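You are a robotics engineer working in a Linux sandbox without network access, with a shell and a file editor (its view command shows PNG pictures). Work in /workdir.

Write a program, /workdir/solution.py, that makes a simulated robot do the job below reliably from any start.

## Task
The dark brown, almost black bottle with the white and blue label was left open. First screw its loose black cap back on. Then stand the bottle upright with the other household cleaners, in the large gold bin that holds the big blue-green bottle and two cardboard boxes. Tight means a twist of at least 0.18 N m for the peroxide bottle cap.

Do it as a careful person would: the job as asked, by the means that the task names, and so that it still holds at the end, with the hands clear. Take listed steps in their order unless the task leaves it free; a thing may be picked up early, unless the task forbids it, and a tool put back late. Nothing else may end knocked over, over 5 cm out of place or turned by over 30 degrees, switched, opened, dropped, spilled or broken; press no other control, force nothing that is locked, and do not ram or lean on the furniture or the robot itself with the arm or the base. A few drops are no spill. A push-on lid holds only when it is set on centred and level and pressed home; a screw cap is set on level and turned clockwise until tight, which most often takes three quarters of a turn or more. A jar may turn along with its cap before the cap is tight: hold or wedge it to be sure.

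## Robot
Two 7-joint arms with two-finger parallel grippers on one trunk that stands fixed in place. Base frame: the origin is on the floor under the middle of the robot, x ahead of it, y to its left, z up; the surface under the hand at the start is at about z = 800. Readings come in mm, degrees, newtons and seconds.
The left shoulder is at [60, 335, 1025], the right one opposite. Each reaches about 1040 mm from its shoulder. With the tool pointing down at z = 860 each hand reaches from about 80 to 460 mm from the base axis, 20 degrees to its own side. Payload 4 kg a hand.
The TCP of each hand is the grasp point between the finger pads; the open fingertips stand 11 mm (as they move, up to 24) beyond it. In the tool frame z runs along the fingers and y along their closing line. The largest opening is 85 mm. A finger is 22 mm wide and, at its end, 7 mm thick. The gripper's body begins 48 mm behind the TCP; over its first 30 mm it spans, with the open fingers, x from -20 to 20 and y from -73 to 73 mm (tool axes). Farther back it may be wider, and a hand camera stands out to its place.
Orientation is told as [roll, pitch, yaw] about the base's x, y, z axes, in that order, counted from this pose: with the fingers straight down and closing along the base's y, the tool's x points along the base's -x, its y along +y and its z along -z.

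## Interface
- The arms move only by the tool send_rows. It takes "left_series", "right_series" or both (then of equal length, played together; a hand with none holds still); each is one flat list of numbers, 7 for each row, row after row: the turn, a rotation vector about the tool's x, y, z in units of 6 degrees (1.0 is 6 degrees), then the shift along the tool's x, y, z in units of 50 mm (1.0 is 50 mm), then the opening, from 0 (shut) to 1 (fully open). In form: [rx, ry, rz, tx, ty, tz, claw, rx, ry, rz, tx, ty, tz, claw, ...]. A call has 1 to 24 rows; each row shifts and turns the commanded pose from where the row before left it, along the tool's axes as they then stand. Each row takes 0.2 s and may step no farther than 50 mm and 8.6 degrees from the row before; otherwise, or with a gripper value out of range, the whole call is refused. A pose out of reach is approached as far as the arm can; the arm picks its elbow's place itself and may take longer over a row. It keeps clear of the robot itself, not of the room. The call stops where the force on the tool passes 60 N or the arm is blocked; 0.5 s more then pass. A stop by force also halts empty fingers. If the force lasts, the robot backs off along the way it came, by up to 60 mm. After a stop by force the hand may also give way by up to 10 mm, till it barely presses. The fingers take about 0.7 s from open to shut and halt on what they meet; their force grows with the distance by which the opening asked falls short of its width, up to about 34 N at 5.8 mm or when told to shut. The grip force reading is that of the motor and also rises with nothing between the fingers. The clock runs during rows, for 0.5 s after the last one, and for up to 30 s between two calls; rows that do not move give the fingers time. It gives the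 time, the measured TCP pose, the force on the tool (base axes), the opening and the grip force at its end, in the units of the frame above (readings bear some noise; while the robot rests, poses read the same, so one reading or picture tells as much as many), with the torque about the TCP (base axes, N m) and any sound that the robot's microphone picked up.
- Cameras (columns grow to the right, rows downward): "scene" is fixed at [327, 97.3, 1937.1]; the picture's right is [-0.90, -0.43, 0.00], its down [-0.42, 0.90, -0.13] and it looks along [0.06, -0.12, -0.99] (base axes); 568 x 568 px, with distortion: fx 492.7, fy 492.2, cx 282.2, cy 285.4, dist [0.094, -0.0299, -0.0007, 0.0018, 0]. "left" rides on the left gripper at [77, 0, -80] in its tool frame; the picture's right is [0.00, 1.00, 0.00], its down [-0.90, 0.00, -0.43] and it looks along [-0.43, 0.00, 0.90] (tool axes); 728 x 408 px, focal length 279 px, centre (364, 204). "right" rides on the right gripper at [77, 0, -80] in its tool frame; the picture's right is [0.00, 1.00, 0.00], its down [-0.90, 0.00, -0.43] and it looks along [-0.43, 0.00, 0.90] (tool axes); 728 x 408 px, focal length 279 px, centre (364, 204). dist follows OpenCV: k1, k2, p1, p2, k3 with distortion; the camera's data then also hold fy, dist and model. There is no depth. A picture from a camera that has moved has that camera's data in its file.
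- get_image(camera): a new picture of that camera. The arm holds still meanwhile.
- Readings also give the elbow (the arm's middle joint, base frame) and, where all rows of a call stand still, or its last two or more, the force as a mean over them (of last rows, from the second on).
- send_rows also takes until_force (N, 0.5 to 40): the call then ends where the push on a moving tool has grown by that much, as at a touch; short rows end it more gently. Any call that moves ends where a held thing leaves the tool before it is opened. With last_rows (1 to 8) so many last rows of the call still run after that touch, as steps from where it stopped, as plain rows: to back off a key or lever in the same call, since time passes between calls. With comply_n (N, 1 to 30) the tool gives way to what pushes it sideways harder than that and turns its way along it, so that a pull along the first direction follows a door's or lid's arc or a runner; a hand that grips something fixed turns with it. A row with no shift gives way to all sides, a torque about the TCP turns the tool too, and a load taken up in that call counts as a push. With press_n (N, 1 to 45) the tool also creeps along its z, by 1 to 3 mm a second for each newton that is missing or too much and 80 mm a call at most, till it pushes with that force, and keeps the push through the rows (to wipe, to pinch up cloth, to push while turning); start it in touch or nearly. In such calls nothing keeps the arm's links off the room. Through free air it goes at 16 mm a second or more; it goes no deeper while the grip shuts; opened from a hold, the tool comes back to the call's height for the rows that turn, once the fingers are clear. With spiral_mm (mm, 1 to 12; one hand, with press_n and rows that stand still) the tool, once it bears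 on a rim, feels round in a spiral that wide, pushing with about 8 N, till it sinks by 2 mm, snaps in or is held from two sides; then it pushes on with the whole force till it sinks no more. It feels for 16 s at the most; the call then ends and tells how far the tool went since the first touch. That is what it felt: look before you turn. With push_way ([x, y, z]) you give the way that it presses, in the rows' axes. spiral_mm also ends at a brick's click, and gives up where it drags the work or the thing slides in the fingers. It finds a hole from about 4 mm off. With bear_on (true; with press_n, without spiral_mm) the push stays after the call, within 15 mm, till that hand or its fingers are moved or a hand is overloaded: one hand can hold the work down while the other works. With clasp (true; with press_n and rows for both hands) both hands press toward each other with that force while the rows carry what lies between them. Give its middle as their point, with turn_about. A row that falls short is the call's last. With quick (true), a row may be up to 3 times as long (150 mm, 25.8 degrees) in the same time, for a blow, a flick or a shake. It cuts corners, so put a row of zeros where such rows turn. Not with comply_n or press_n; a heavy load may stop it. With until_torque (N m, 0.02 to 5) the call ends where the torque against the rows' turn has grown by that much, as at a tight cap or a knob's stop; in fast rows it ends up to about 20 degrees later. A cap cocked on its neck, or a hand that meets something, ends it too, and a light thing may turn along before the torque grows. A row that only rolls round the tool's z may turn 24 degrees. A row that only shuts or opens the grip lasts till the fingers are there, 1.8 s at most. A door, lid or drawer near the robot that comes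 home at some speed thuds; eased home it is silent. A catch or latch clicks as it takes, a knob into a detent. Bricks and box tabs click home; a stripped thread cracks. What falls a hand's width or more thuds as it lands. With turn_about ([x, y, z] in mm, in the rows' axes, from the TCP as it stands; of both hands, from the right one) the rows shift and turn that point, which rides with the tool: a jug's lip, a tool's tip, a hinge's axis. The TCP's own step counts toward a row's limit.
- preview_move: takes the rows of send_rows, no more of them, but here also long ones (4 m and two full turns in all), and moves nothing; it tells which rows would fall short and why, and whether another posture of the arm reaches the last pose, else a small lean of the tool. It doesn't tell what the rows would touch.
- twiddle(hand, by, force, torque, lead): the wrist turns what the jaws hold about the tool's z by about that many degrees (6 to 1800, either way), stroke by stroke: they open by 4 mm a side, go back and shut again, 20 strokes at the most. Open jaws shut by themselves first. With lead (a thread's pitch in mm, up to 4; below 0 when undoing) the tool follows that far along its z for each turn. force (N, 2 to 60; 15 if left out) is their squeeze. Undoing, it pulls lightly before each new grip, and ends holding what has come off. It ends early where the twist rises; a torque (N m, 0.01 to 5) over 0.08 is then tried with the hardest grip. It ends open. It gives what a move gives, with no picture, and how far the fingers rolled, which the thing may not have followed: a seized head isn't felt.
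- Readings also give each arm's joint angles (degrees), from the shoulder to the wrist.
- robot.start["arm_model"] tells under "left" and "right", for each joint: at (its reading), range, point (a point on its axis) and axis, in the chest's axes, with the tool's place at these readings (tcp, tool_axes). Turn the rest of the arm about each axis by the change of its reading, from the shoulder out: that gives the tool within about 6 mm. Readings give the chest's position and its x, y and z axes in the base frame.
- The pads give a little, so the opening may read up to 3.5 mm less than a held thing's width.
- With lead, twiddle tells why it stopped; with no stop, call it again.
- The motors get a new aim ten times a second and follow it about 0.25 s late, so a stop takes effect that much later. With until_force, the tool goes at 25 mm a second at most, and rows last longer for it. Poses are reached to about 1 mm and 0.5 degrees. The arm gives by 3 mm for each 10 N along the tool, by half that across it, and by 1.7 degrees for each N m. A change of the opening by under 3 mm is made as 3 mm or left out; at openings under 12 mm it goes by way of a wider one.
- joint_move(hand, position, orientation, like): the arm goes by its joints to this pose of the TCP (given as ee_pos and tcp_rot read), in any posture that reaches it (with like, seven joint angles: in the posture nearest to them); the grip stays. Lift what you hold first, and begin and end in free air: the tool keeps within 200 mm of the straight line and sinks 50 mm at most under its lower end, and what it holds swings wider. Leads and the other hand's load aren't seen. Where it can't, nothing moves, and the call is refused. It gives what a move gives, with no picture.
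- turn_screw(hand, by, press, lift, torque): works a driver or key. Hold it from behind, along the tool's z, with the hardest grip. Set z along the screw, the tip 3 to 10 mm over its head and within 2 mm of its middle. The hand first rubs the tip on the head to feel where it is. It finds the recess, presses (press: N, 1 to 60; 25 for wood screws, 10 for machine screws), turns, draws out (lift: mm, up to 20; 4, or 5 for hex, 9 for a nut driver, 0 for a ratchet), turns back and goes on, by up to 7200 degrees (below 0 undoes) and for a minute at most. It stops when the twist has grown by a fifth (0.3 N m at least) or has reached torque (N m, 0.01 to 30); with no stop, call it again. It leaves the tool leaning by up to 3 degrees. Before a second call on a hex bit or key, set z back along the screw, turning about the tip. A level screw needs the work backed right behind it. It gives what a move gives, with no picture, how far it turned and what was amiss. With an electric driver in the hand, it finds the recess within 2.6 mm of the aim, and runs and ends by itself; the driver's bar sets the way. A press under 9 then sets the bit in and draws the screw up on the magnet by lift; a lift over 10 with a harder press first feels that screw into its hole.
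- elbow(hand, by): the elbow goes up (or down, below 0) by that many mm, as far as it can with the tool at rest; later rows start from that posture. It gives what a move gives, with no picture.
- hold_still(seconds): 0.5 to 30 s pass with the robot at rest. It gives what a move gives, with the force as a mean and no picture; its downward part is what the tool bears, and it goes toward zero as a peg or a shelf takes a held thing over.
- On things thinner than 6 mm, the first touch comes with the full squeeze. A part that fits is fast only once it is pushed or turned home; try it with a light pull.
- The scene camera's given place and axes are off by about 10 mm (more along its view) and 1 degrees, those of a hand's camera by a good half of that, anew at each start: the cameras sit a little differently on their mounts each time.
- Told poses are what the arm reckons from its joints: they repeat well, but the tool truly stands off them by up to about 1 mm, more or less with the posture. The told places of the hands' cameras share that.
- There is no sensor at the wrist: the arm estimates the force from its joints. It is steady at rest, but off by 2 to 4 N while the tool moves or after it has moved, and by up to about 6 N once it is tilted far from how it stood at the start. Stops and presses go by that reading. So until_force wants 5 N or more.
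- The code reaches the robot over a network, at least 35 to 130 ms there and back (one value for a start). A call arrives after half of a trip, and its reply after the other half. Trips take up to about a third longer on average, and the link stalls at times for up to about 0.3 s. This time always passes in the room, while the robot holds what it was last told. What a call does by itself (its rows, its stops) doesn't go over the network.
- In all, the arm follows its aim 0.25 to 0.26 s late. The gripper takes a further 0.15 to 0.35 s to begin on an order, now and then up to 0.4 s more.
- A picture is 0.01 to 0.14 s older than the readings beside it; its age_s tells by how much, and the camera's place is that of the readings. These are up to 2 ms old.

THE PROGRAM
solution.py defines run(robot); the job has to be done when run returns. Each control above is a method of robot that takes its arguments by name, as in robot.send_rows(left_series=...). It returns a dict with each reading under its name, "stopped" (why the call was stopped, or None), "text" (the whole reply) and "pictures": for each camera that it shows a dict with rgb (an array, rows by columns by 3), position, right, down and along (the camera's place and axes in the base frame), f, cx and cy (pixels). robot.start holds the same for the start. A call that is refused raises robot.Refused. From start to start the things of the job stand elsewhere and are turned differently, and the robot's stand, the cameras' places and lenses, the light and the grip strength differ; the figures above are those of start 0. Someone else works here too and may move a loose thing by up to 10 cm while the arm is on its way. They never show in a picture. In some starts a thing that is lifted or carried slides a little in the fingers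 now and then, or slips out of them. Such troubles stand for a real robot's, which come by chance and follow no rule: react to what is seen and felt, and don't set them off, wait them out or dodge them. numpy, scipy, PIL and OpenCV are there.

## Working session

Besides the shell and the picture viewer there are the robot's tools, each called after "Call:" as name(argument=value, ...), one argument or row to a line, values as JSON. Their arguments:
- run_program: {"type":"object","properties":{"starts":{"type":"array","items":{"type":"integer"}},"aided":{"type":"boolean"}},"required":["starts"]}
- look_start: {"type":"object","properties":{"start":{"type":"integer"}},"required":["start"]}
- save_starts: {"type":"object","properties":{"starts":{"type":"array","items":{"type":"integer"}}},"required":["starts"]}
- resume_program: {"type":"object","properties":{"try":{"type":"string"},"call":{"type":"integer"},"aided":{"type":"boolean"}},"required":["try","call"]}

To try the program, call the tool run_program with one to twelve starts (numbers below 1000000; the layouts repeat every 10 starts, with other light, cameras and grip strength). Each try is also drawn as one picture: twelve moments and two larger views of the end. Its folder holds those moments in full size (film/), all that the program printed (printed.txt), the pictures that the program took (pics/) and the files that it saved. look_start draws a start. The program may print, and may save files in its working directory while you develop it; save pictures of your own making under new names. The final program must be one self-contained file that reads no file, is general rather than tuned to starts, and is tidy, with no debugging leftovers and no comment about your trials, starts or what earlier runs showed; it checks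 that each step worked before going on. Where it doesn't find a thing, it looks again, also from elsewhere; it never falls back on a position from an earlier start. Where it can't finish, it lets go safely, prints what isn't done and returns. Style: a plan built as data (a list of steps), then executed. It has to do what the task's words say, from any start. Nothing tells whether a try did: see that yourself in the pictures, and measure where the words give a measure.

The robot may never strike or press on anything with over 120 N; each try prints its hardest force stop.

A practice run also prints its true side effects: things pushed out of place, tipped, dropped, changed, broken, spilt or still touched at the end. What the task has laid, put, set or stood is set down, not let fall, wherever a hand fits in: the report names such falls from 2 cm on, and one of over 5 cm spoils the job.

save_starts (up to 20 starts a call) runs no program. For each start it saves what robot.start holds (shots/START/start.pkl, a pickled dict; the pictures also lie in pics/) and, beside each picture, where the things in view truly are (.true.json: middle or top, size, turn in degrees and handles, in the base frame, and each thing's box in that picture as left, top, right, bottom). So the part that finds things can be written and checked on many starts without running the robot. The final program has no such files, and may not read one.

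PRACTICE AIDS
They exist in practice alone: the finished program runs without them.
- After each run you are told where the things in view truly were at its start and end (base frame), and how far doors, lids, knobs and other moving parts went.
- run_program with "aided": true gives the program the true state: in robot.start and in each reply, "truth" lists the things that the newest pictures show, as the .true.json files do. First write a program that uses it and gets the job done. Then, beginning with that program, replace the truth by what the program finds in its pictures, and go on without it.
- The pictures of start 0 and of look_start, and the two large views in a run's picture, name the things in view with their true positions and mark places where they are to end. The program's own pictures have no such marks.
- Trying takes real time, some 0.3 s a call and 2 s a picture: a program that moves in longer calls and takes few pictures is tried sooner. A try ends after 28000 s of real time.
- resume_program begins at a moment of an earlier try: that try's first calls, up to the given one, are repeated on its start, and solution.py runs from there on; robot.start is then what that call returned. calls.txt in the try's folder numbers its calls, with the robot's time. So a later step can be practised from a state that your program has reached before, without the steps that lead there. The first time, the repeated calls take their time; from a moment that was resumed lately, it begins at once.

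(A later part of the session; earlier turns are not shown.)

View /workdir/dev/a.png

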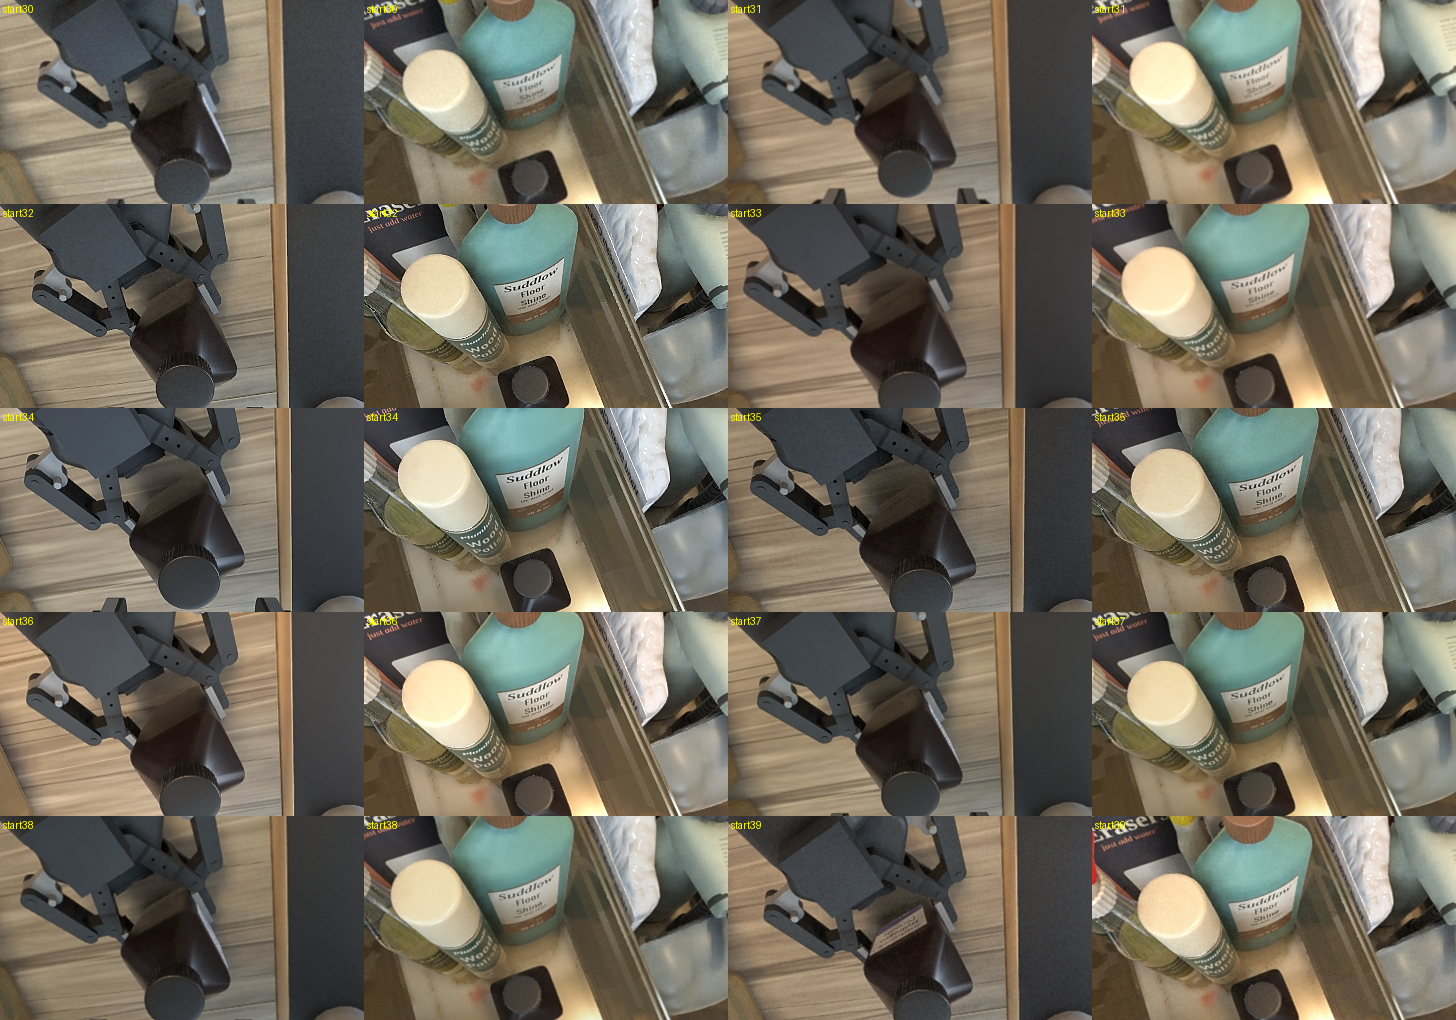

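Call:
run_program(
  starts=[140,241,342,443,544,645,746,847,948,1049,5551,77776],
)

```text
start 140: the program ran to its end; ended at 355 s after 220 calls; force stops 0; side effects: none; picture: runs/018_start140/film.png
truly, at the start (base frame, mm): peroxide bottle middle [300.0, 55.0, 880.0], turned -92.0 degrees; household cleaner bin top [855.0, 58.0, 803.0], turned -90.0 degrees; small sanitizer bottle pump middle [485.0, 164.0, 959.0], slid to -0.0 (shut 0.0, open 13.0); pine hand soap bottle pump middle [494.0, 248.0, 973.0], slid to -0.0 (shut 0.0, open 13.0); pumpkin hand wash bottle pump middle [566.0, 243.0, 977.0], slid to -0.0 (shut 0.0, open 13.0); large sanitizer bottle pump middle [642.0, 165.0, 1054.0], slid to -0.0 (shut 0.0, open 13.0); sanitizer spray bottle trigger middle [508.0, 208.0, 916.0], turned to -0.0 degrees (shut 0.0, open 20.0); small sanitizer bottle middle [489.0, 158.0, 869.0], turned -90.0 degrees; sanitizer spray bottle middle [521.0, 200.0, 875.0], turned -90.0 degrees; red checked tin middle [607.0, 159.0, 895.0], turned -91.0 degrees; pine hand soap bottle middle [499.0, 246.0, 876.0], turned -80.0 degrees; foaming soap bottle pump middle [638.0, 252.0, 956.0], slid to -0.0 (shut 0.0, open 13.0); toothbrush middle [563.0, 88.0, 867.0], turned 0.0 degrees; toothbrush middle [557.0, 74.0, 866.0], turned 0.0 degrees; dish wand handle middle [572.0, 53.0, 870.0], turned 0.0 degrees; pumpkin hand wash bottle middle [567.0, 248.0, 878.0], turned -80.0 degrees
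truly, at the end (base frame, mm): peroxide bottle middle [790.0, 18.0, 883.0], turned -90.0 degrees; household cleaner bin top [855.0, 58.0, 803.0], turned -90.0 degrees; small sanitizer bottle pump middle [485.0, 164.0, 959.0], slid to -0.0 (shut 0.0, open 13.0); large sanitizer bottle pump middle [642.0, 165.0, 1054.0], slid to -0.0 (shut 0.0, open 13.0); pine hand soap bottle pump middle [494.0, 248.0, 973.0], slid to -0.0 (shut 0.0, open 13.0); cleaning rag middle [484.0, -429.0, 805.0], its own corners [[420.0, -362.0, 801.0], [419.0, -366.0, 803.0], [416.0, -367.0, 805.0], [425.0, -361.0, 808.0]], 27% lying open; pumpkin hand wash bottle pump middle [566.0, 243.0, 977.0], slid to -0.0 (shut 0.0, open 13.0); sanitizer spray bottle trigger middle [508.0, 208.0, 916.0], turned to -0.0 degrees (shut 0.0, open 20.0); dish wand handle middle [572.0, 53.0, 870.0], turned 0.0 degrees; toothbrush middle [557.0, 74.0, 866.0], turned 0.0 degrees; toothbrush middle [563.0, 88.0, 867.0], turned 0.0 degrees; scrub sponge middle [485.0, -590.0, 811.0]; small sanitizer bottle middle [489.0, 158.0, 869.0], turned -90.0 degrees; red checked tin middle [607.0, 159.0, 895.0], turned -91.0 degrees; scrubbing glove middle [548.0, -18.0, 845.0]; wrapped white sponge pack middle [655.0, -17.0, 890.0]
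truly, parts that move: small sanitizer bottle pump slides from 0 (shut) to 13 (open) mm: -0 at the start, -0 to -0 on the way, -0 at the end; pine hand soap bottle pump slides from 0 (shut) to 13 (open) mm: -0 at the start, -0 to -0 on the way, -0 at the end; pumpkin hand wash bottle pump slides from 0 (shut) to 13 (open) mm: -0 at the start, -0 to -0 on the way, -0 at the end; large sanitizer bottle pump slides from 0 (shut) to 13 (open) mm: -0 at the start, -0 to -0 on the way, -0 at the end; sanitizer spray bottle trigger turns from 0 (shut) to 20 (open) degrees: -0 at the start, -0 to -0 on the way, -0 at the end; foaming soap bottle pump slides from 0 (shut) to 13 (open) mm: -0 at the start, -0 to -0 on the way, -0 at the end; dashboard spray button slides from 0 (shut) to 5 (open) mm: -0 at the start, -0 to -0 on the way, -0 at the end; degreaser spray bottle trigger turns from 0 (shut) to 20 (open) degrees: -0 at the start, -0 to -0 on the way, -0 at the end
Could not bring the bottle within reach: the thing slipped out of the left fingers.
Could not bring the bottle within reach: the thing slipped out of the left fingers.
Could not bring the bottle within reach: the thing slipped out of the left fingers.
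Could not bring the bottle within reach: the thing slipped out of the left fingers.
Done: the closed bottle stands in the bin.

start 241: the program ran to its end; ended at 227 s after 126 calls; force stops 0; side effects: none; picture: runs/018_start241/film.png
truly, at the start (base frame, mm): peroxide bottle middle [321.0, 86.0, 880.0], turned 118.0 degrees; household cleaner bin top [855.0, 108.0, 803.0], turned -90.0 degrees; pine hand soap bottle pump middle [494.0, 298.0, 973.0], slid to -0.0 (shut 0.0, open 13.0); small sanitizer bottle pump middle [485.0, 214.0, 959.0], slid to -0.0 (shut 0.0, open 13.0); cleaning rag middle [470.0, -124.0, 836.0], its own corners [[500.0, -51.0, 806.0], [496.0, -54.0, 805.0], [492.0, -54.0, 804.0], [482.0, -51.0, 804.0]], 11% lying open; cleaning rag middle [483.0, -127.0, 836.0], its own corners [[514.0, -59.0, 805.0], [511.0, -61.0, 804.0], [507.0, -61.0, 804.0], [501.0, -58.0, 807.0]], 13% lying open; pumpkin hand wash bottle pump middle [566.0, 293.0, 977.0], slid to -0.0 (shut 0.0, open 13.0); cleaning rag middle [495.0, -121.0, 835.0], its own corners [[529.0, -56.0, 805.0], [526.0, -59.0, 804.0], [522.0, -59.0, 804.0], [516.0, -56.0, 806.0]], 15% lying open; cleaning rag middle [509.0, -124.0, 834.0], its own corners [[544.0, -51.0, 805.0], [541.0, -54.0, 804.0], [538.0, -54.0, 804.0], [531.0, -51.0, 807.0]], 16% lying open; large sanitizer bottle pump middle [642.0, 215.0, 1054.0], slid to -0.0 (shut 0.0, open 13.0); cleaning rag middle [523.0, -126.0, 834.0], its own corners [[559.0, -64.0, 805.0], [556.0, -66.0, 804.0], [552.0, -67.0, 804.0], [546.0, -63.0, 806.0]], 17% lying open; sanitizer spray bottle trigger middle [508.0, 258.0, 916.0], turned to -0.0 degrees (shut 0.0, open 20.0); cleaning rag middle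 [537.0, -121.0, 834.0], its own corners [[575.0, -50.0, 805.0], [571.0, -53.0, 804.0], [567.0, -52.0, 804.0], [560.0, -49.0, 806.0]], 17% lying open; cleaning rag middle [551.0, -124.0, 833.0], its own corners [[590.0, -52.0, 805.0], [587.0, -54.0, 804.0], [583.0, -54.0, 804.0], [576.0, -51.0, 807.0]], 18% lying open; rag basket middle [571.0, -127.0, 859.0], turned -90.0 degrees; cleaning rag middle [565.0, -127.0, 833.0], its own corners [[605.0, -67.0, 805.0], [602.0, -69.0, 804.0], [598.0, -69.0, 804.0], [591.0, -66.0, 806.0]], 20% lying open
truly, at the end (base frame, mm): peroxide bottle middle [789.0, 71.0, 883.0], turned 90.0 degrees; household cleaner bin top [855.0, 108.0, 803.0], turned -90.0 degrees; small sanitizer bottle pump middle [485.0, 214.0, 959.0], slid to -0.0 (shut 0.0, open 13.0); large sanitizer bottle pump middle [642.0, 215.0, 1054.0], slid to -0.0 (shut 0.0, open 13.0); pine hand soap bottle pump middle [494.0, 298.0, 973.0], slid to -0.0 (shut 0.0, open 13.0); pumpkin hand wash bottle pump middle [566.0, 293.0, 977.0], slid to -0.0 (shut 0.0, open 13.0); cleaning rag middle [484.0, -379.0, 805.0], its own corners [[420.0, -312.0, 801.0], [419.0, -316.0, 803.0], [416.0, -317.0, 805.0], [425.0, -311.0, 808.0]], 27% lying open; scrub sponge middle [485.0, -540.0, 811.0]; dish wand handle middle [572.0, 103.0, 870.0], turned 0.0 degrees; toothbrush middle [557.0, 124.0, 866.0], turned 0.0 degrees; toothbrush middle [563.0, 138.0, 867.0], turned 0.0 degrees; small sanitizer bottle middle [489.0, 208.0, 869.0], turned -90.0 degrees; red checked tin middle [607.0, 209.0, 895.0], turned -91.0 degrees; scrubbing glove middle [548.0, 32.0, 845.0]; wrapped white sponge pack middle [655.0, 33.0, 890.0]; scrubber basket middle [572.0, 62.0, 859.0], turned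 -90.0 degrees
truly, parts that move: pine hand soap bottle pump slides from 0 (shut) to 13 (open) mm: -0 at the start, -0 to -0 on the way, -0 at the end; small sanitizer bottle pump slides from 0 (shut) to 13 (open) mm: -0 at the start, -0 to -0 on the way, -0 at the end; pumpkin hand wash bottle pump slides from 0 (shut) to 13 (open) mm: -0 at the start, -0 to -0 on the way, -0 at the end; large sanitizer bottle pump slides from 0 (shut) to 13 (open) mm: -0 at the start, -0 to -0 on the way, -0 at the end; sanitizer spray bottle trigger turns from 0 (shut) to 20 (open) degrees: -0 at the start, -0 to -0 on the way, -0 at the end; foaming soap bottle pump slides from 0 (shut) to 13 (open) mm: -0 at the start, -0 to -0 on the way, -0 at the end; staple remover handle turns from 0 (shut) to 16 (open) degrees: -0 at the start, -0 to -0 on the way, -0 at the end; degreaser spray bottle trigger turns from 0 (shut) to 20 (open) degrees: -0 at the start, -0 to -0 on the way, -0 at the end
Done: the closed bottle stands in the bin.

start 342: the program ran to its end; ended at 257 s after 148 calls; force stops 0; side effects: none; picture: runs/018_start342/film.png
truly, at the start (base frame, mm): peroxide bottle middle [389.0, 53.0, 880.0], turned 130.0 degrees; household cleaner bin top [855.0, 58.0, 803.0], turned -90.0 degrees; small sanitizer bottle pump middle [485.0, 164.0, 959.0], slid to -0.0 (shut 0.0, open 13.0); pine hand soap bottle pump middle [494.0, 248.0, 973.0], slid to -0.0 (shut 0.0, open 13.0); pumpkin hand wash bottle pump middle [566.0, 243.0, 977.0], slid to -0.0 (shut 0.0, open 13.0); sanitizer spray bottle trigger middle [508.0, 208.0, 916.0], turned to -0.0 degrees (shut 0.0, open 20.0); large sanitizer bottle pump middle [642.0, 165.0,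 1054.0], slid to -0.0 (shut 0.0, open 13.0); cleaning rag middle [470.0, -174.0, 836.0], its own corners [[500.0, -101.0, 806.0], [496.0, -104.0, 805.0], [492.0, -104.0, 804.0], [482.0, -101.0, 804.0]], 11% lying open; cleaning rag middle [483.0, -177.0, 836.0], its own corners [[514.0, -109.0, 805.0], [511.0, -111.0, 804.0], [507.0, -111.0, 804.0], [501.0, -108.0, 807.0]], 13% lying open; cleaning rag middle [495.0, -171.0, 835.0], its own corners [[529.0, -106.0, 805.0], [526.0, -109.0, 804.0], [522.0, -109.0, 804.0], [516.0, -106.0, 806.0]], 15% lying open; cleaning rag middle [509.0, -174.0, 834.0], its own corners [[544.0, -101.0, 805.0], [541.0, -104.0, 804.0], [537.0, -104.0, 804.0], [531.0, -101.0, 807.0]], 16% lying open; cleaning rag middle [523.0, -176.0, 834.0], its own corners [[559.0, -114.0, 805.0], [556.0, -116.0, 804.0], [552.0, -117.0, 804.0], [546.0, -113.0, 806.0]], 17% lying open; cleaning rag middle [537.0, -171.0, 834.0], its own corners [[575.0, -100.0, 805.0], [571.0, -103.0, 804.0], [567.0, -102.0, 804.0], [560.0, -99.0, 806.0]], 17% lying open; cleaning rag middle [551.0, -174.0, 833.0], its own corners [[590.0, -102.0, 805.0], [587.0, -104.0, 804.0], [583.0, -104.0, 804.0], [576.0, -101.0, 807.0]], 18% lying open; rag basket middle [571.0, -177.0, 859.0], turned -90.0 degrees; cleaning rag middle [565.0, -177.0, 833.0], its own corners [[605.0, -117.0, 805.0], [602.0, -119.0, 804.0], [598.0, -119.0, 804.0], [591.0, -116.0, 806.0]], 20% lying open
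truly, at the end (base frame, mm): peroxide bottle middle [791.0, 21.0, 883.0], turned 90.0 degrees; household cleaner bin top [855.0, 58.0, 803.0], turned -90.0 degrees; small sanitizer bottle pump middle [485.0, 164.0, 959.0], slid to -0.0 (shut 0.0, open 13.0); large sanitizer bottle pump middle [642.0, 165.0, 1054.0], slid to -0.0 (shut 0.0, open 13.0); pine hand soap bottle pump middle [494.0, 248.0, 973.0], slid to -0.0 (shut 0.0, open 13.0); cleaning rag middle [484.0, -429.0, 805.0], its own corners [[420.0, -362.0, 801.0], [419.0, -366.0, 803.0], [416.0, -367.0, 805.0], [425.0, -361.0, 808.0]], 27% lying open; pumpkin hand wash bottle pump middle [566.0, 243.0, 977.0], slid to -0.0 (shut 0.0, open 13.0); dish wand handle middle [572.0, 53.0, 870.0], turned 0.0 degrees; toothbrush middle [557.0, 74.0, 866.0], turned 0.0 degrees; toothbrush middle [563.0, 88.0, 867.0], turned 0.0 degrees; scrub sponge middle [485.0, -590.0, 811.0]; small sanitizer bottle middle [489.0, 158.0, 869.0], turned -90.0 degrees; red checked tin middle [607.0, 159.0, 895.0], turned -91.0 degrees; scrubbing glove middle [548.0, -18.0, 845.0]; wrapped white sponge pack middle [655.0, -17.0, 890.0]; scrubber basket middle [572.0, 12.0, 859.0], turned -90.0 degrees
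truly, parts that move: small sanitizer bottle pump slides from 0 (shut) to 13 (open) mm: -0 at the start, -0 to -0 on the way, -0 at the end; pine hand soap bottle pump slides from 0 (shut) to 13 (open) mm: -0 at the start, -0 to -0 on the way, -0 at the end; pumpkin hand wash bottle pump slides from 0 (shut) to 13 (open) mm: -0 at the start, -0 to -0 on the way, -0 at the end; sanitizer spray bottle trigger turns from 0 (shut) to 20 (open) degrees: -0 at the start, -0 to -0 on the way, -0 at the end; large sanitizer bottle pump slides from 0 (shut) to 13 (open) mm: -0 at the start, -0 to -0 on the way, -0 at the end; foaming soap bottle pump slides from 0 (shut) to 13 (open) mm: -0 at the start, -0 to -0 on the way, -0 at the end; dashboard spray button slides from 0 (shut) to 5 (open) mm: -0 at the start, -0 to -0 on the way, -0 at the end; degreaser spray bottle trigger turns from 0 (shut) to 20 (open) degrees: -0 at the start, -0 to -0 on the way, -0 at the end
Could not bring the bottle within reach: the thing slipped out of the left fingers.
Done: the closed bottle stands in the bin.

start 443: the program ran to its end; ended at 242 s after 129 calls; force stops 0; side effects: none; picture: runs/018_start443/film.png
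truly, at the start (base frame, mm): peroxide bottle middle [252.0, 87.0, 880.0], turned -132.0 degrees; household cleaner bin top [855.0, 108.0, 803.0], turned -90.0 degrees; pine hand soap bottle pump middle [494.0, 298.0, 973.0], slid to -0.0 (shut 0.0, open 13.0); pumpkin hand wash bottle pump middle [566.0, 293.0, 977.0], slid to -0.0 (shut 0.0, open 13.0); small sanitizer bottle pump middle [485.0, 214.0, 959.0], slid to -0.0 (shut 0.0, open 13.0); large sanitizer bottle pump middle [642.0, 215.0, 1054.0], slid to -0.0 (shut 0.0, open 13.0); sanitizer spray bottle trigger middle [508.0, 258.0, 916.0], turned to -0.0 degrees (shut 0.0, open 20.0); foaming soap bottle pump middle [638.0, 302.0, 956.0], slid to -0.0 (shut 0.0, open 13.0); pine hand soap bottle middle [499.0, 296.0, 876.0], turned -80.0 degrees; sanitizer spray bottle middle [521.0, 250.0, 875.0], turned -90.0 degrees; small sanitizer bottle middle [489.0, 208.0, 869.0], turned -90.0 degrees; pumpkin hand wash bottle middle [567.0, 298.0, 878.0], turned -80.0 degrees; red checked tin middle [607.0, 209.0, 895.0], turned -91.0 degrees; large sanitizer bottle middle [649.0, 221.0, 917.0], turned -90.0 degrees; sanitizer basket middle [572.0, 250.0, 859.0], turned -90.0 degrees; wheel cleaner spray bottle trigger middle [732.0, 411.0, 1029.0], turned to -0.0 degrees (shut 0.0, open 20.0)
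truly, at the end (base frame, mm): peroxide bottle middle [791.0, 71.0, 883.0], turned -179.0 degrees; household cleaner bin top [855.0, 108.0, 803.0], turned -90.0 degrees; small sanitizer bottle pump middle [485.0, 214.0, 959.0], slid to -0.0 (shut 0.0, open 13.0); large sanitizer bottle pump middle [642.0, 215.0, 1054.0], slid to -0.0 (shut 0.0, open 13.0); pine hand soap bottle pump middle [494.0, 298.0, 973.0], slid to -0.0 (shut 0.0, open 13.0); pumpkin hand wash bottle pump middle [566.0, 293.0, 977.0], slid to -0.0 (shut 0.0, open 13.0); cleaning rag middle [484.0, -379.0, 805.0], its own corners [[420.0, -312.0, 801.0], [419.0, -316.0, 803.0], [416.0, -317.0, 805.0], [425.0, -311.0, 808.0]], 27% lying open; sanitizer spray bottle trigger middle [508.0, 258.0, 916.0], turned to -0.0 degrees (shut 0.0, open 20.0); scrub sponge middle [485.0, -540.0, 811.0]; dish wand handle middle [572.0, 103.0, 870.0], turned 0.0 degrees; toothbrush middle [557.0, 124.0, 866.0], turned 0.0 degrees; toothbrush middle [563.0, 138.0, 867.0], turned 0.0 degrees; small sanitizer bottle middle [489.0, 208.0, 869.0], turned -90.0 degrees; red checked tin middle [607.0, 209.0, 895.0], turned -91.0 degrees; scrubbing glove middle [548.0, 32.0, 845.0]; wrapped white sponge pack middle [655.0, 33.0, 890.0]
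truly, parts that move: pine hand soap bottle pump slides from 0 (shut) to 13 (open) mm: -0 at the start, -0 to -0 on the way, -0 at the end; pumpkin hand wash bottle pump slides from 0 (shut) to 13 (open) mm: -0 at the start, -0 to -0 on the way, -0 at the end; small sanitizer bottle pump slides from 0 (shut) to 13 (open) mm: -0 at the start, -0 to -0 on the way, -0 at the end; large sanitizer bottle pump slides from 0 (shut) to 13 (open) mm: -0 at the start, -0 to -0 on the way, -0 at the end; sanitizer spray bottle trigger turns from 0 (shut) to 20 (open) degrees: -0 at the start, -0 to -0 on the way, -0 at the end; foaming soap bottle pump slides from 0 (shut) to 13 (open) mm: -0 at the start, -0 to -0 on the way, -0 at the end; wheel cleaner spray bottle trigger turns from 0 (shut) to 20 (open) degrees: -0 at the start, -0 to -0 on the way, -0 at the end; staple remover handle turns from 0 (shut) to 16 (open) degrees: -0 at the start, -0 to -0 on the way, -0 at the end
Done: the closed bottle stands in the bin.

start 544: the program ran to its end; ended at 228 s after 125 calls; force stops 0; side effects: none; picture: runs/018_start544/film.png
truly, at the start (base frame, mm): peroxide bottle middle [298.0, 19.0, 880.0], turned -128.0 degrees; household cleaner bin top [855.0, 108.0, 803.0], turned -90.0 degrees; small sanitizer bottle pump middle [485.0, 214.0, 959.0], slid to -0.0 (shut 0.0, open 13.0); cleaning rag middle [470.0, -124.0, 836.0], its own corners [[500.0, -51.0, 806.0], [496.0, -54.0, 805.0], [492.0, -54.0, 804.0], [482.0, -51.0, 804.0]], 11% lying open; cleaning rag middle [483.0, -127.0, 836.0], its own corners [[514.0, -59.0, 805.0], [511.0, -61.0, 804.0], [507.0, -61.0, 804.0], [501.0, -58.0, 807.0]], 13% lying open; cleaning rag middle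 [495.0, -121.0, 835.0], its own corners [[529.0, -56.0, 805.0], [526.0, -59.0, 804.0], [522.0, -59.0, 804.0], [516.0, -56.0, 806.0]], 15% lying open; cleaning rag middle [509.0, -124.0, 834.0], its own corners [[544.0, -51.0, 805.0], [541.0, -54.0, 804.0], [538.0, -54.0, 804.0], [531.0, -51.0, 807.0]], 16% lying open; cleaning rag middle [523.0, -126.0, 834.0], its own corners [[559.0, -64.0, 805.0], [556.0, -66.0, 804.0], [552.0, -67.0, 804.0], [546.0, -63.0, 806.0]], 17% lying open; cleaning rag middle [537.0, -121.0, 834.0], its own corners [[575.0, -50.0, 805.0], [571.0, -53.0, 804.0], [567.0, -52.0, 804.0], [560.0, -49.0, 806.0]], 17% lying open; pine hand soap bottle pump middle [494.0, 298.0, 973.0], slid to -0.0 (shut 0.0, open 13.0); cleaning rag middle [551.0, -124.0, 833.0], its own corners [[590.0, -52.0, 805.0], [587.0, -54.0, 804.0], [583.0, -54.0, 804.0], [576.0, -51.0, 807.0]], 18% lying open; rag basket middle [571.0, -127.0, 859.0], turned -90.0 degrees; cleaning rag middle [565.0, -127.0, 833.0], its own corners [[605.0, -67.0, 805.0], [602.0, -69.0, 804.0], [598.0, -69.0, 804.0], [591.0, -66.0, 806.0]], 20% lying open; large sanitizer bottle pump middle [642.0, 215.0, 1054.0], slid to -0.0 (shut 0.0, open 13.0); cleaning rag middle [580.0, -121.0, 832.0], its own corners [[621.0, -55.0, 805.0], [618.0, -58.0, 805.0], [614.0, -57.0, 804.0], [606.0, -54.0, 806.0]], 19% lying open; peroxide bottle cap middle [330.0, -70.0, 808.0], turned -90.0 degrees
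truly, at the end (base frame, mm): peroxide bottle middle [790.0, 72.0, 883.0], turned -180.0 degrees; household cleaner bin top [855.0, 108.0, 803.0], turned -90.0 degrees; large sanitizer bottle pump middle [642.0, 215.0, 1054.0], slid to -0.0 (shut 0.0, open 13.0); pine hand soap bottle pump middle [494.0, 298.0, 973.0], slid to -0.0 (shut 0.0, open 13.0); pumpkin hand wash bottle pump middle [566.0, 293.0, 977.0], slid to -0.0 (shut 0.0, open 13.0); cleaning rag middle [484.0, -379.0, 805.0], its own corners [[420.0, -312.0, 801.0], [419.0, -316.0, 803.0], [416.0, -317.0, 805.0], [425.0, -311.0, 808.0]], 27% lying open; sanitizer spray bottle trigger middle [508.0, 258.0, 916.0], turned to -0.0 degrees (shut 0.0, open 20.0); scrub sponge middle [485.0, -540.0, 811.0]; dish wand handle middle [572.0, 103.0, 870.0], turned 0.0 degrees; toothbrush middle [557.0, 124.0, 866.0], turned 0.0 degrees; toothbrush middle [563.0, 138.0, 867.0], turned 0.0 degrees; small sanitizer bottle middle [489.0, 208.0, 869.0], turned -90.0 degrees; red checked tin middle [607.0, 209.0, 895.0], turned -91.0 degrees; scrubbing glove middle [548.0, 32.0, 845.0]; wrapped white sponge pack middle [655.0, 33.0, 890.0]; scrubber basket middle [572.0, 62.0, 859.0], turned -90.0 degrees
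truly, parts that move: small sanitizer bottle pump slides from 0 (shut) to 13 (open) mm: -0 at the start, -0 to -0 on the way, -0 at the end; pine hand soap bottle pump slides from 0 (shut) to 13 (open) mm: -0 at the start, -0 to -0 on the way, -0 at the end; large sanitizer bottle pump slides from 0 (shut) to 13 (open) mm: -0 at the start, -0 to -0 on the way, -0 at the end; sanitizer spray bottle trigger turns from 0 (shut) to 20 (open) degrees: -0 at the start, -0 to -0 on the way, -0 at the end; pumpkin hand wash bottle pump slides from 0 (shut) to 13 (open) mm: -0 at the start, -0 to -0 on the way, -0 at the end; staple remover handle turns from 0 (shut) to 16 (open) degrees: -0 at the start, -0 to -0 on the way, -0 at the end; degreaser spray bottle trigger turns from 0 (shut) to 20 (open) degrees: -0 at the start, -0 to -0 on the way, -0 at the end; dashboard spray button slides from 0 (shut) to 5 (open) mm: -0 at the start, -0 to -0 on the way, -0 at the end
Done: the closed bottle stands in the bin.

start 645: the program ran to its end; ended at 363 s after 219 calls; force stops 0; side effects: none; picture: runs/018_start645/film.png
truly, at the start (base frame, mm): peroxide bottle middle [387.0, 89.0, 880.0], turned 163.0 degrees; household cleaner bin top [855.0, 108.0, 803.0], turned -90.0 degrees; small sanitizer bottle pump middle [485.0, 214.0, 959.0], slid to -0.0 (shut 0.0, open 13.0); pine hand soap bottle pump middle [494.0, 298.0, 973.0], slid to -0.0 (shut 0.0, open 13.0); pumpkin hand wash bottle pump middle [566.0, 293.0, 977.0], slid to -0.0 (shut 0.0, open 13.0); sanitizer spray bottle trigger middle [508.0, 258.0, 916.0], turned to -0.0 degrees (shut 0.0, open 20.0); large sanitizer bottle pump middle [642.0, 215.0, 1054.0], slid to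 -0.0 (shut 0.0, open 13.0); small sanitizer bottle middle [489.0, 208.0, 869.0], turned -90.0 degrees; pine hand soap bottle middle [499.0, 296.0, 876.0], turned -80.0 degrees; sanitizer spray bottle middle [521.0, 250.0, 875.0], turned -90.0 degrees; foaming soap bottle pump middle [638.0, 302.0, 956.0], slid to -0.0 (shut 0.0, open 13.0); red checked tin middle [607.0, 209.0, 895.0], turned -91.0 degrees; pumpkin hand wash bottle middle [567.0, 298.0, 878.0], turned -80.0 degrees; toothbrush middle [563.0, 138.0, 867.0], turned 0.0 degrees; toothbrush middle [557.0, 124.0, 866.0], turned 0.0 degrees; sanitizer basket middle [572.0, 250.0, 859.0], turned -90.0 degrees
truly, at the end (base frame, mm): peroxide bottle middle [789.0, 72.0, 883.0], turned -179.0 degrees; household cleaner bin top [855.0, 108.0, 803.0], turned -90.0 degrees; small sanitizer bottle pump middle [485.0, 214.0, 959.0], slid to -0.0 (shut 0.0, open 13.0); large sanitizer bottle pump middle [642.0, 215.0, 1054.0], slid to -0.0 (shut 0.0, open 13.0); pine hand soap bottle pump middle [494.0, 298.0, 973.0], slid to -0.0 (shut 0.0, open 13.0); pumpkin hand wash bottle pump middle [566.0, 293.0, 977.0], slid to -0.0 (shut 0.0, open 13.0); cleaning rag middle [484.0, -379.0, 805.0], its own corners [[420.0, -312.0, 801.0], [419.0, -316.0, 803.0], [416.0, -317.0, 805.0], [425.0, -311.0, 808.0]], 27% lying open; sanitizer spray bottle trigger middle [508.0, 258.0, 916.0], turned to -0.0 degrees (shut 0.0, open 20.0); scrub sponge middle [485.0, -540.0, 811.0]; dish wand handle middle [572.0, 103.0, 870.0], turned 0.0 degrees; toothbrush middle [557.0, 124.0, 866.0], turned 0.0 degrees; toothbrush middle [563.0, 138.0, 867.0], turned 0.0 degrees; small sanitizer bottle middle [489.0, 208.0, 869.0], turned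 -90.0 degrees; red checked tin middle [607.0, 209.0, 895.0], turned -91.0 degrees; scrubbing glove middle [548.0, 32.0, 845.0]; wrapped white sponge pack middle [655.0, 33.0, 890.0]
truly, parts that move: small sanitizer bottle pump slides from 0 (shut) to 13 (open) mm: -0 at the start, -0 to -0 on the way, -0 at the end; pine hand soap bottle pump slides from 0 (shut) to 13 (open) mm: -0 at the start, -0 to -0 on the way, -0 at the end; pumpkin hand wash bottle pump slides from 0 (shut) to 13 (open) mm: -0 at the start, -0 to -0 on the way, -0 at the end; sanitizer spray bottle trigger turns from 0 (shut) to 20 (open) degrees: -0 at the start, -0 to -0 on the way, -0 at the end; large sanitizer bottle pump slides from 0 (shut) to 13 (open) mm: -0 at the start, -0 to -0 on the way, -0 at the end; foaming soap bottle pump slides from 0 (shut) to 13 (open) mm: -0 at the start, -0 to -0 on the way, -0 at the end; staple remover handle turns from 0 (shut) to 16 (open) degrees: -0 at the start, -0 to -0 on the way, -0 at the end; degreaser spray bottle trigger turns from 0 (shut) to 20 (open) degrees: -0 at the start, -0 to -0 on the way, -0 at the end
Could not bring the bottle within reach: the thing slipped out of the left fingers.
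Could not take the closed bottle: the bottle has slid down in the fingers.
Could not take the closed bottle: the thing slipped out of the left fingers.
Done: the closed bottle stands in the bin.

start 746: the program ran to its end; ended at 224 s after 125 calls; force stops 0; side effects: none; picture: runs/018_start746/film.png
truly, at the start (base frame, mm): peroxide bottle middle [286.0, 51.0, 880.0], turned -144.0 degrees; household cleaner bin top [855.0, 158.0, 803.0], turned -90.0 degrees; small sanitizer bottle pump middle [485.0, 264.0, 959.0], slid to -0.0 (shut 0.0, open 13.0); pine hand soap bottle pump middle [494.0, 348.0, 973.0], slid to -0.0 (shut 0.0, open 13.0); large sanitizer bottle pump middle [642.0, 265.0, 1054.0], slid to -0.0 (shut 0.0, open 13.0); sanitizer spray bottle trigger middle [508.0, 308.0, 916.0], turned to -0.0 degrees (shut 0.0, open 20.0); cleaning rag middle [470.0, -74.0, 836.0], its own corners [[500.0, -1.0, 806.0], [496.0, -4.0, 805.0], [492.0, -4.0, 804.0], [482.0, -1.0, 804.0]], 11% lying open; cleaning rag middle [483.0, -77.0, 836.0], its own corners [[514.0, -9.0, 805.0], [511.0, -11.0, 804.0], [507.0, -11.0, 804.0], [501.0, -8.0, 807.0]], 13% lying open; cleaning rag middle [495.0, -71.0, 835.0], its own corners [[529.0, -6.0, 805.0], [526.0, -9.0, 804.0], [522.0, -9.0, 804.0], [516.0, -6.0, 806.0]], 15% lying open; cleaning rag middle [509.0, -74.0, 834.0], its own corners [[544.0, -1.0, 805.0], [541.0, -4.0, 804.0], [538.0, -4.0, 804.0], [531.0, -1.0, 807.0]], 16% lying open; small sanitizer bottle middle [489.0, 258.0, 869.0], turned -90.0 degrees; cleaning rag middle [523.0, -76.0, 834.0], its own corners [[559.0, -14.0, 805.0], [556.0, -16.0, 804.0], [552.0, -17.0, 804.0], [546.0, -13.0, 806.0]], 17% lying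 open; cleaning rag middle [537.0, -71.0, 834.0], its own corners [[575.0, 0.0, 805.0], [571.0, -3.0, 804.0], [567.0, -2.0, 804.0], [560.0, 1.0, 806.0]], 17% lying open; cleaning rag middle [551.0, -74.0, 833.0], its own corners [[590.0, -2.0, 805.0], [587.0, -4.0, 804.0], [583.0, -4.0, 804.0], [576.0, -1.0, 807.0]], 18% lying open; sanitizer spray bottle middle [521.0, 300.0, 875.0], turned -90.0 degrees; rag basket middle [571.0, -77.0, 859.0], turned -90.0 degrees
truly, at the end (base frame, mm): peroxide bottle middle [791.0, 121.0, 883.0], turned -180.0 degrees; household cleaner bin top [855.0, 158.0, 803.0], turned -90.0 degrees; small sanitizer bottle pump middle [485.0, 264.0, 959.0], slid to -0.0 (shut 0.0, open 13.0); large sanitizer bottle pump middle [642.0, 265.0, 1054.0], slid to -0.0 (shut 0.0, open 13.0); pine hand soap bottle pump middle [494.0, 348.0, 973.0], slid to -0.0 (shut 0.0, open 13.0); pumpkin hand wash bottle pump middle [566.0, 343.0, 977.0], slid to -0.0 (shut 0.0, open 13.0); scrub sponge middle [485.0, -490.0, 811.0]; sanitizer spray bottle trigger middle [508.0, 308.0, 916.0], turned to -0.0 degrees (shut 0.0, open 20.0); cleaning rag middle [484.0, -329.0, 805.0], its own corners [[420.0, -262.0, 801.0], [419.0, -266.0, 803.0], [416.0, -267.0, 805.0], [425.0, -261.0, 808.0]], 27% lying open; dish wand handle middle [572.0, 153.0, 870.0], turned 0.0 degrees; toothbrush middle [557.0, 174.0, 866.0], turned 0.0 degrees; toothbrush middle [563.0, 188.0, 867.0], turned 0.0 degrees; small sanitizer bottle middle [489.0, 258.0, 869.0], turned -90.0 degrees; red checked tin middle [607.0, 259.0, 895.0], turned -91.0 degrees; scrubbing glove middle [548.0, 82.0, 845.0]; wrapped white sponge pack middle [655.0, 83.0, 890.0]
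truly, parts that move: small sanitizer bottle pump slides from 0 (shut) to 13 (open) mm: -0 at the start, -0 to -0 on the way, -0 at the end; pine hand soap bottle pump slides from 0 (shut) to 13 (open) mm: -0 at the start, -0 to -0 on the way, -0 at the end; large sanitizer bottle pump slides from 0 (shut) to 13 (open) mm: -0 at the start, -0 to -0 on the way, -0 at the end; sanitizer spray bottle trigger turns from 0 (shut) to 20 (open) degrees: -0 at the start, -0 to -0 on the way, -0 at the end; foaming soap bottle pump slides from 0 (shut) to 13 (open) mm: -0 at the start, -0 to -0 on the way, -0 at the end; staple remover handle turns from 0 (shut) to 16 (open) degrees: -0 at the start, -0 to -0 on the way, -0 at the end; degreaser spray bottle trigger turns from 0 (shut) to 20 (open) degrees: -0 at the start, -0 to -0 on the way, -0 at the end; dashboard spray button slides from 0 (shut) to 5 (open) mm: -0 at the start, -0 to -0 on the way, -0 at the end
Done: the closed bottle stands in the bin.

start 847: the program ran to its end; ended at 237 s after 129 calls; force stops 0; side effects: none; picture: runs/018_start847/film.png
truly, at the start (base frame, mm): peroxide bottle middle [361.0, 129.0, 880.0], turned -47.0 degrees; household cleaner bin top [855.0, 108.0, 803.0], turned -90.0 degrees; small sanitizer bottle pump middle [485.0, 214.0, 959.0], slid to -0.0 (shut 0.0, open 13.0); pine hand soap bottle pump middle [494.0, 298.0, 973.0], slid to -0.0 (shut 0.0, open 13.0); pumpkin hand wash bottle pump middle [566.0, 293.0, 977.0], slid to -0.0 (shut 0.0, open 13.0); sanitizer spray bottle trigger middle [508.0, 258.0, 916.0], turned to -0.0 degrees (shut 0.0, open 20.0); large sanitizer bottle pump middle [642.0, 215.0, 1054.0], slid to -0.0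 (shut 0.0, open 13.0); small sanitizer bottle middle [489.0, 208.0, 869.0], turned -90.0 degrees; pine hand soap bottle middle [499.0, 296.0, 876.0], turned -80.0 degrees; sanitizer spray bottle middle [521.0, 250.0, 875.0], turned -90.0 degrees; foaming soap bottle pump middle [638.0, 302.0, 956.0], slid to -0.0 (shut 0.0, open 13.0); red checked tin middle [607.0, 209.0, 895.0], turned -91.0 degrees; pumpkin hand wash bottle middle [567.0, 298.0, 878.0], turned -80.0 degrees; toothbrush middle [563.0, 138.0, 867.0], turned 0.0 degrees; toothbrush middle [557.0, 124.0, 866.0], turned 0.0 degrees; sanitizer basket middle [572.0, 250.0, 859.0], turned -90.0 degrees
truly, at the end (base frame, mm): peroxide bottle middle [790.0, 72.0, 883.0], turned -89.0 degrees; household cleaner bin top [855.0, 108.0, 803.0], turned -90.0 degrees; small sanitizer bottle pump middle [485.0, 214.0, 959.0], slid to -0.0 (shut 0.0, open 13.0); large sanitizer bottle pump middle [642.0, 215.0, 1054.0], slid to -0.0 (shut 0.0, open 13.0); pine hand soap bottle pump middle [494.0, 298.0, 973.0], slid to -0.0 (shut 0.0, open 13.0); pumpkin hand wash bottle pump middle [566.0, 293.0, 977.0], slid to -0.0 (shut 0.0, open 13.0); cleaning rag middle [484.0, -379.0, 805.0], its own corners [[420.0, -312.0, 801.0], [419.0, -315.0, 803.0], [416.0, -317.0, 805.0], [425.0, -311.0, 808.0]], 27% lying open; scrub sponge middle [485.0, -540.0, 811.0]; dish wand handle middle [572.0, 103.0, 870.0], turned 0.0 degrees; toothbrush middle [557.0, 124.0, 866.0], turned 0.0 degrees; toothbrush middle [563.0, 138.0, 867.0], turned 0.0 degrees; small sanitizer bottle middle [489.0, 208.0, 869.0], turned -90.0 degrees; red checked tin middle [607.0, 209.0, 895.0], turned -91.0 degrees; scrubbing glove middle [548.0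, 32.0, 845.0]; wrapped white sponge pack middle [655.0, 33.0, 890.0]; scrubber basket middle [572.0, 62.0, 859.0], turned -90.0 degrees
truly, parts that move: small sanitizer bottle pump slides from 0 (shut) to 13 (open) mm: -0 at the start, -0 to -0 on the way, -0 at the end; pine hand soap bottle pump slides from 0 (shut) to 13 (open) mm: -0 at the start, -0 to -0 on the way, -0 at the end; pumpkin hand wash bottle pump slides from 0 (shut) to 13 (open) mm: -0 at the start, -0 to -0 on the way, -0 at the end; sanitizer spray bottle trigger turns from 0 (shut) to 20 (open) degrees: -0 at the start, -0 to -0 on the way, -0 at the end; large sanitizer bottle pump slides from 0 (shut) to 13 (open) mm: -0 at the start, -0 to -0 on the way, -0 at the end; foaming soap bottle pump slides from 0 (shut) to 13 (open) mm: -0 at the start, -0 to -0 on the way, -0 at the end; staple remover handle turns from 0 (shut) to 16 (open) degrees: -0 at the start, -0 to -0 on the way, -0 at the end; degreaser spray bottle trigger turns from 0 (shut) to 20 (open) degrees: -0 at the start, -0 to -0 on the way, -0 at the end
Done: the closed bottle stands in the bin.

start 948: the program ran to its end; ended at 247 s after 126 calls; force stops 0; side effects: none; picture: runs/018_start948/film.png
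truly, at the start (base frame, mm): peroxide bottle middle [257.0, -88.0, 880.0], turned -47.0 degrees; household cleaner bin top [855.0, 58.0, 803.0], turned -90.0 degrees; small sanitizer bottle pump middle [485.0, 164.0, 959.0], slid to -0.0 (shut 0.0, open 13.0); pine hand soap bottle pump middle [494.0, 248.0, 973.0], slid to -0.0 (shut 0.0, open 13.0); large sanitizer bottle pump middle [642.0, 165.0, 1054.0], slid to -0.0 (shut 0.0, open 13.0); sanitizer spray bottle trigger middle [508.0, 208.0, 916.0], turned to -0.0 degrees (shut 0.0, open 20.0); cleaning rag middle [470.0, -174.0, 836.0], its own corners [[500.0, -101.0, 806.0], [496.0, -104.0, 805.0], [492.0, -104.0, 804.0], [482.0, -101.0, 804.0]], 11% lying open; cleaning rag middle [483.0, -177.0, 836.0], its own corners [[514.0, -109.0, 805.0], [511.0, -111.0, 804.0], [507.0, -111.0, 804.0], [501.0, -108.0, 807.0]], 13% lying open; pumpkin hand wash bottle pump middle [566.0, 243.0, 977.0], slid to -0.0 (shut 0.0, open 13.0); cleaning rag middle [495.0, -171.0, 835.0], its own corners [[529.0, -106.0, 805.0], [526.0, -109.0, 804.0], [522.0, -109.0, 804.0], [516.0, -106.0, 806.0]], 15% lying open; cleaning rag middle [509.0, -174.0, 834.0], its own corners [[544.0, -101.0, 805.0], [541.0, -104.0, 804.0], [537.0, -104.0, 804.0], [531.0, -101.0, 807.0]], 16% lying open; cleaning rag middle [523.0, -176.0, 834.0], its own corners [[559.0, -114.0, 805.0], [556.0, -116.0, 804.0], [552.0, -117.0, 804.0], [546.0, -113.0, 806.0]], 17% lying open; cleaning rag middle [537.0, -171.0, 834.0], its own corners [[575.0, -100.0, 805.0], [571.0, -103.0, 804.0], [567.0, -102.0, 804.0], [560.0, -99.0, 806.0]], 17% lying open; small sanitizer bottle middle [489.0, 158.0, 869.0], turned -90.0 degrees; cleaning rag middle [551.0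, -174.0, 833.0], its own corners [[590.0, -102.0, 805.0], [587.0, -104.0, 804.0], [583.0, -104.0, 804.0], [576.0, -101.0, 807.0]], 18% lying open; rag basket middle [571.0, -177.0, 859.0], turned -90.0 degrees
truly, at the end (base frame, mm): peroxide bottle middle [787.0, 18.0, 883.0], turned -90.0 degrees; household cleaner bin top [855.0, 58.0, 803.0], turned -90.0 degrees; small sanitizer bottle pump middle [485.0, 164.0, 959.0], slid to -0.0 (shut 0.0, open 13.0); large sanitizer bottle pump middle [642.0, 165.0, 1054.0], slid to -0.0 (shut 0.0, open 13.0); pine hand soap bottle pump middle [494.0, 248.0, 973.0], slid to -0.0 (shut 0.0, open 13.0); cleaning rag middle [484.0, -429.0, 805.0], its own corners [[420.0, -362.0, 801.0], [419.0, -366.0, 803.0], [416.0, -367.0, 805.0], [425.0, -361.0, 808.0]], 27% lying open; pumpkin hand wash bottle pump middle [566.0, 243.0, 977.0], slid to -0.0 (shut 0.0, open 13.0); sanitizer spray bottle trigger middle [508.0, 208.0, 916.0], turned to -0.0 degrees (shut 0.0, open 20.0); dish wand handle middle [572.0, 53.0, 870.0], turned 0.0 degrees; toothbrush middle [557.0, 74.0, 866.0], turned 0.0 degrees; toothbrush middle [563.0, 88.0, 867.0], turned 0.0 degrees; scrub sponge middle [485.0, -590.0, 811.0]; small sanitizer bottle middle [489.0, 158.0, 869.0], turned -90.0 degrees; scrubbing glove middle [548.0, -18.0, 845.0]; red checked tin middle [607.0, 159.0, 895.0], turned -91.0 degrees; wrapped white sponge pack middle [655.0, -17.0, 890.0]
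truly, parts that move: small sanitizer bottle pump slides from 0 (shut) to 13 (open) mm: -0 at the start, -0 to -0 on the way, -0 at the end; pine hand soap bottle pump slides from 0 (shut) to 13 (open) mm: -0 at the start, -0 to -0 on the way, -0 at the end; large sanitizer bottle pump slides from 0 (shut) to 13 (open) mm: -0 at the start, -0 to -0 on the way, -0 at the end; sanitizer spray bottle trigger turns from 0 (shut) to 20 (open) degrees: -0 at the start, -0 to -0 on the way, -0 at the end; pumpkin hand wash bottle pump slides from 0 (shut) to 13 (open) mm: -0 at the start, -0 to -0 on the way, -0 at the end; dashboard spray button slides from 0 (shut) to 5 (open) mm: -0 at the start, -0 to -0 on the way, -0 at the end; degreaser spray bottle trigger turns from 0 (shut) to 20 (open) degrees: -0 at the start, -0 to -0 on the way, -0 at the end; foaming soap bottle pump slides from 0 (shut) to 13 (open) mm: -0 at the start, -0 to -0 on the way, -0 at the end
Done: the closed bottle stands in the bin.

start 1049: the program ran to its end; ended at 231 s after 125 calls; force stops 0; side effects: none; picture: runs/018_start1049/film.png
truly, at the start (base frame, mm): peroxide bottle middle [255.0, 73.0, 880.0], turned 41.0 degrees; household cleaner bin top [855.0, 58.0, 803.0], turned -90.0 degrees; small sanitizer bottle pump middle [485.0, 164.0, 959.0], slid to -0.0 (shut 0.0, open 13.0); pine hand soap bottle pump middle [494.0, 248.0, 973.0], slid to -0.0 (shut 0.0, open 13.0); cleaning rag middle [470.0, -174.0, 836.0], its own corners [[500.0, -101.0, 806.0], [496.0, -104.0, 805.0], [492.0, -104.0, 804.0], [482.0, -101.0, 804.0]], 11% lying open; cleaning rag middle [483.0, -177.0, 836.0], its own corners [[514.0, -109.0, 805.0], [511.0, -111.0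, 804.0], [507.0, -111.0, 804.0], [501.0, -108.0, 807.0]], 13% lying open; cleaning rag middle [495.0, -171.0, 835.0], its own corners [[529.0, -106.0, 805.0], [526.0, -109.0, 804.0], [522.0, -109.0, 804.0], [516.0, -106.0, 806.0]], 15% lying open; cleaning rag middle [509.0, -174.0, 834.0], its own corners [[544.0, -101.0, 805.0], [541.0, -104.0, 804.0], [537.0, -104.0, 804.0], [531.0, -101.0, 807.0]], 16% lying open; cleaning rag middle [523.0, -176.0, 834.0], its own corners [[559.0, -114.0, 805.0], [556.0, -116.0, 804.0], [552.0, -117.0, 804.0], [546.0, -113.0, 806.0]], 17% lying open; pumpkin hand wash bottle pump middle [566.0, 243.0, 977.0], slid to -0.0 (shut 0.0, open 13.0); cleaning rag middle [537.0, -171.0, 834.0], its own corners [[575.0, -100.0, 805.0], [571.0, -103.0, 804.0], [567.0, -102.0, 804.0], [560.0, -99.0, 806.0]], 17% lying open; sanitizer spray bottle trigger middle [508.0, 208.0, 916.0], turned to -0.0 degrees (shut 0.0, open 20.0); cleaning rag middle [551.0, -174.0, 833.0], its own corners [[590.0, -102.0, 805.0], [587.0, -104.0, 804.0], [583.0, -104.0, 804.0], [576.0, -101.0, 807.0]], 18% lying open; rag basket middle [571.0, -177.0, 859.0], turned -90.0 degrees; large sanitizer bottle pump middle [642.0, 165.0, 1054.0], slid to -0.0 (shut 0.0, open 13.0); cleaning rag middle [565.0, -177.0, 833.0], its own corners [[605.0, -117.0, 805.0], [602.0, -119.0, 804.0], [598.0, -119.0, 804.0], [591.0, -116.0, 806.0]], 20% lying open
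truly, at the end (base frame, mm): peroxide bottle middle [791.0, 17.0, 883.0], turned 1.0 degrees; household cleaner bin top [855.0, 58.0, 803.0], turned -90.0 degrees; small sanitizer bottle pump middle [485.0, 164.0, 959.0], slid to -0.0 (shut 0.0, open 13.0); large sanitizer bottle pump middle [642.0, 165.0, 1054.0], slid to -0.0 (shut 0.0, open 13.0); pine hand soap bottle pump middle [494.0, 248.0, 973.0], slid to -0.0 (shut 0.0, open 13.0); cleaning rag middle [484.0, -429.0, 805.0], its own corners [[420.0, -362.0, 801.0], [419.0, -366.0, 803.0], [416.0, -367.0, 805.0], [425.0, -361.0, 808.0]], 27% lying open; pumpkin hand wash bottle pump middle [566.0, 243.0, 977.0], slid to -0.0 (shut 0.0, open 13.0); dish wand handle middle [572.0, 53.0, 870.0], turned 0.0 degrees; toothbrush middle [557.0, 74.0, 866.0], turned 0.0 degrees; toothbrush middle [563.0, 88.0, 867.0], turned 0.0 degrees; scrub sponge middle [485.0, -590.0, 811.0]; small sanitizer bottle middle [489.0, 158.0, 869.0], turned -90.0 degrees; red checked tin middle [607.0, 159.0, 895.0], turned -91.0 degrees; scrubbing glove middle [548.0, -18.0, 845.0]; wrapped white sponge pack middle [655.0, -17.0, 890.0]; scrubber basket middle [572.0, 12.0, 859.0], turned -90.0 degrees
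truly, parts that move: small sanitizer bottle pump slides from 0 (shut) to 13 (open) mm: -0 at the start, -0 to -0 on the way, -0 at the end; pine hand soap bottle pump slides from 0 (shut) to 13 (open) mm: -0 at the start, -0 to -0 on the way, -0 at the end; pumpkin hand wash bottle pump slides from 0 (shut) to 13 (open) mm: -0 at the start, -0 to -0 on the way, -0 at the end; sanitizer spray bottle trigger turns from 0 (shut) to 20 (open) degrees: -0 at the start, -0 to -0 on the way, -0 at the end; large sanitizer bottle pump slides from 0 (shut) to 13 (open) mm: -0 at the start, -0 to -0 on the way, -0 at the end; foaming soap bottle pump slides from 0 (shut) to 13 (open) mm: -0 at the start, -0 to -0 on the way, -0 at the end; dashboard spray button slides from 0 (shut) to 5 (open) mm: -0 at the start, -0 to -0 on the way, -0 at the end; degreaser spray bottle trigger turns from 0 (shut) to 20 (open) degrees: -0 at the start, -0 to -0 on the way, -0 at the end
Done: the closed bottle stands in the bin.

start 5551: the program ran to its end; ended at 225 s after 128 calls; force stops 0; side effects: none; picture: runs/018_start5551/film.png
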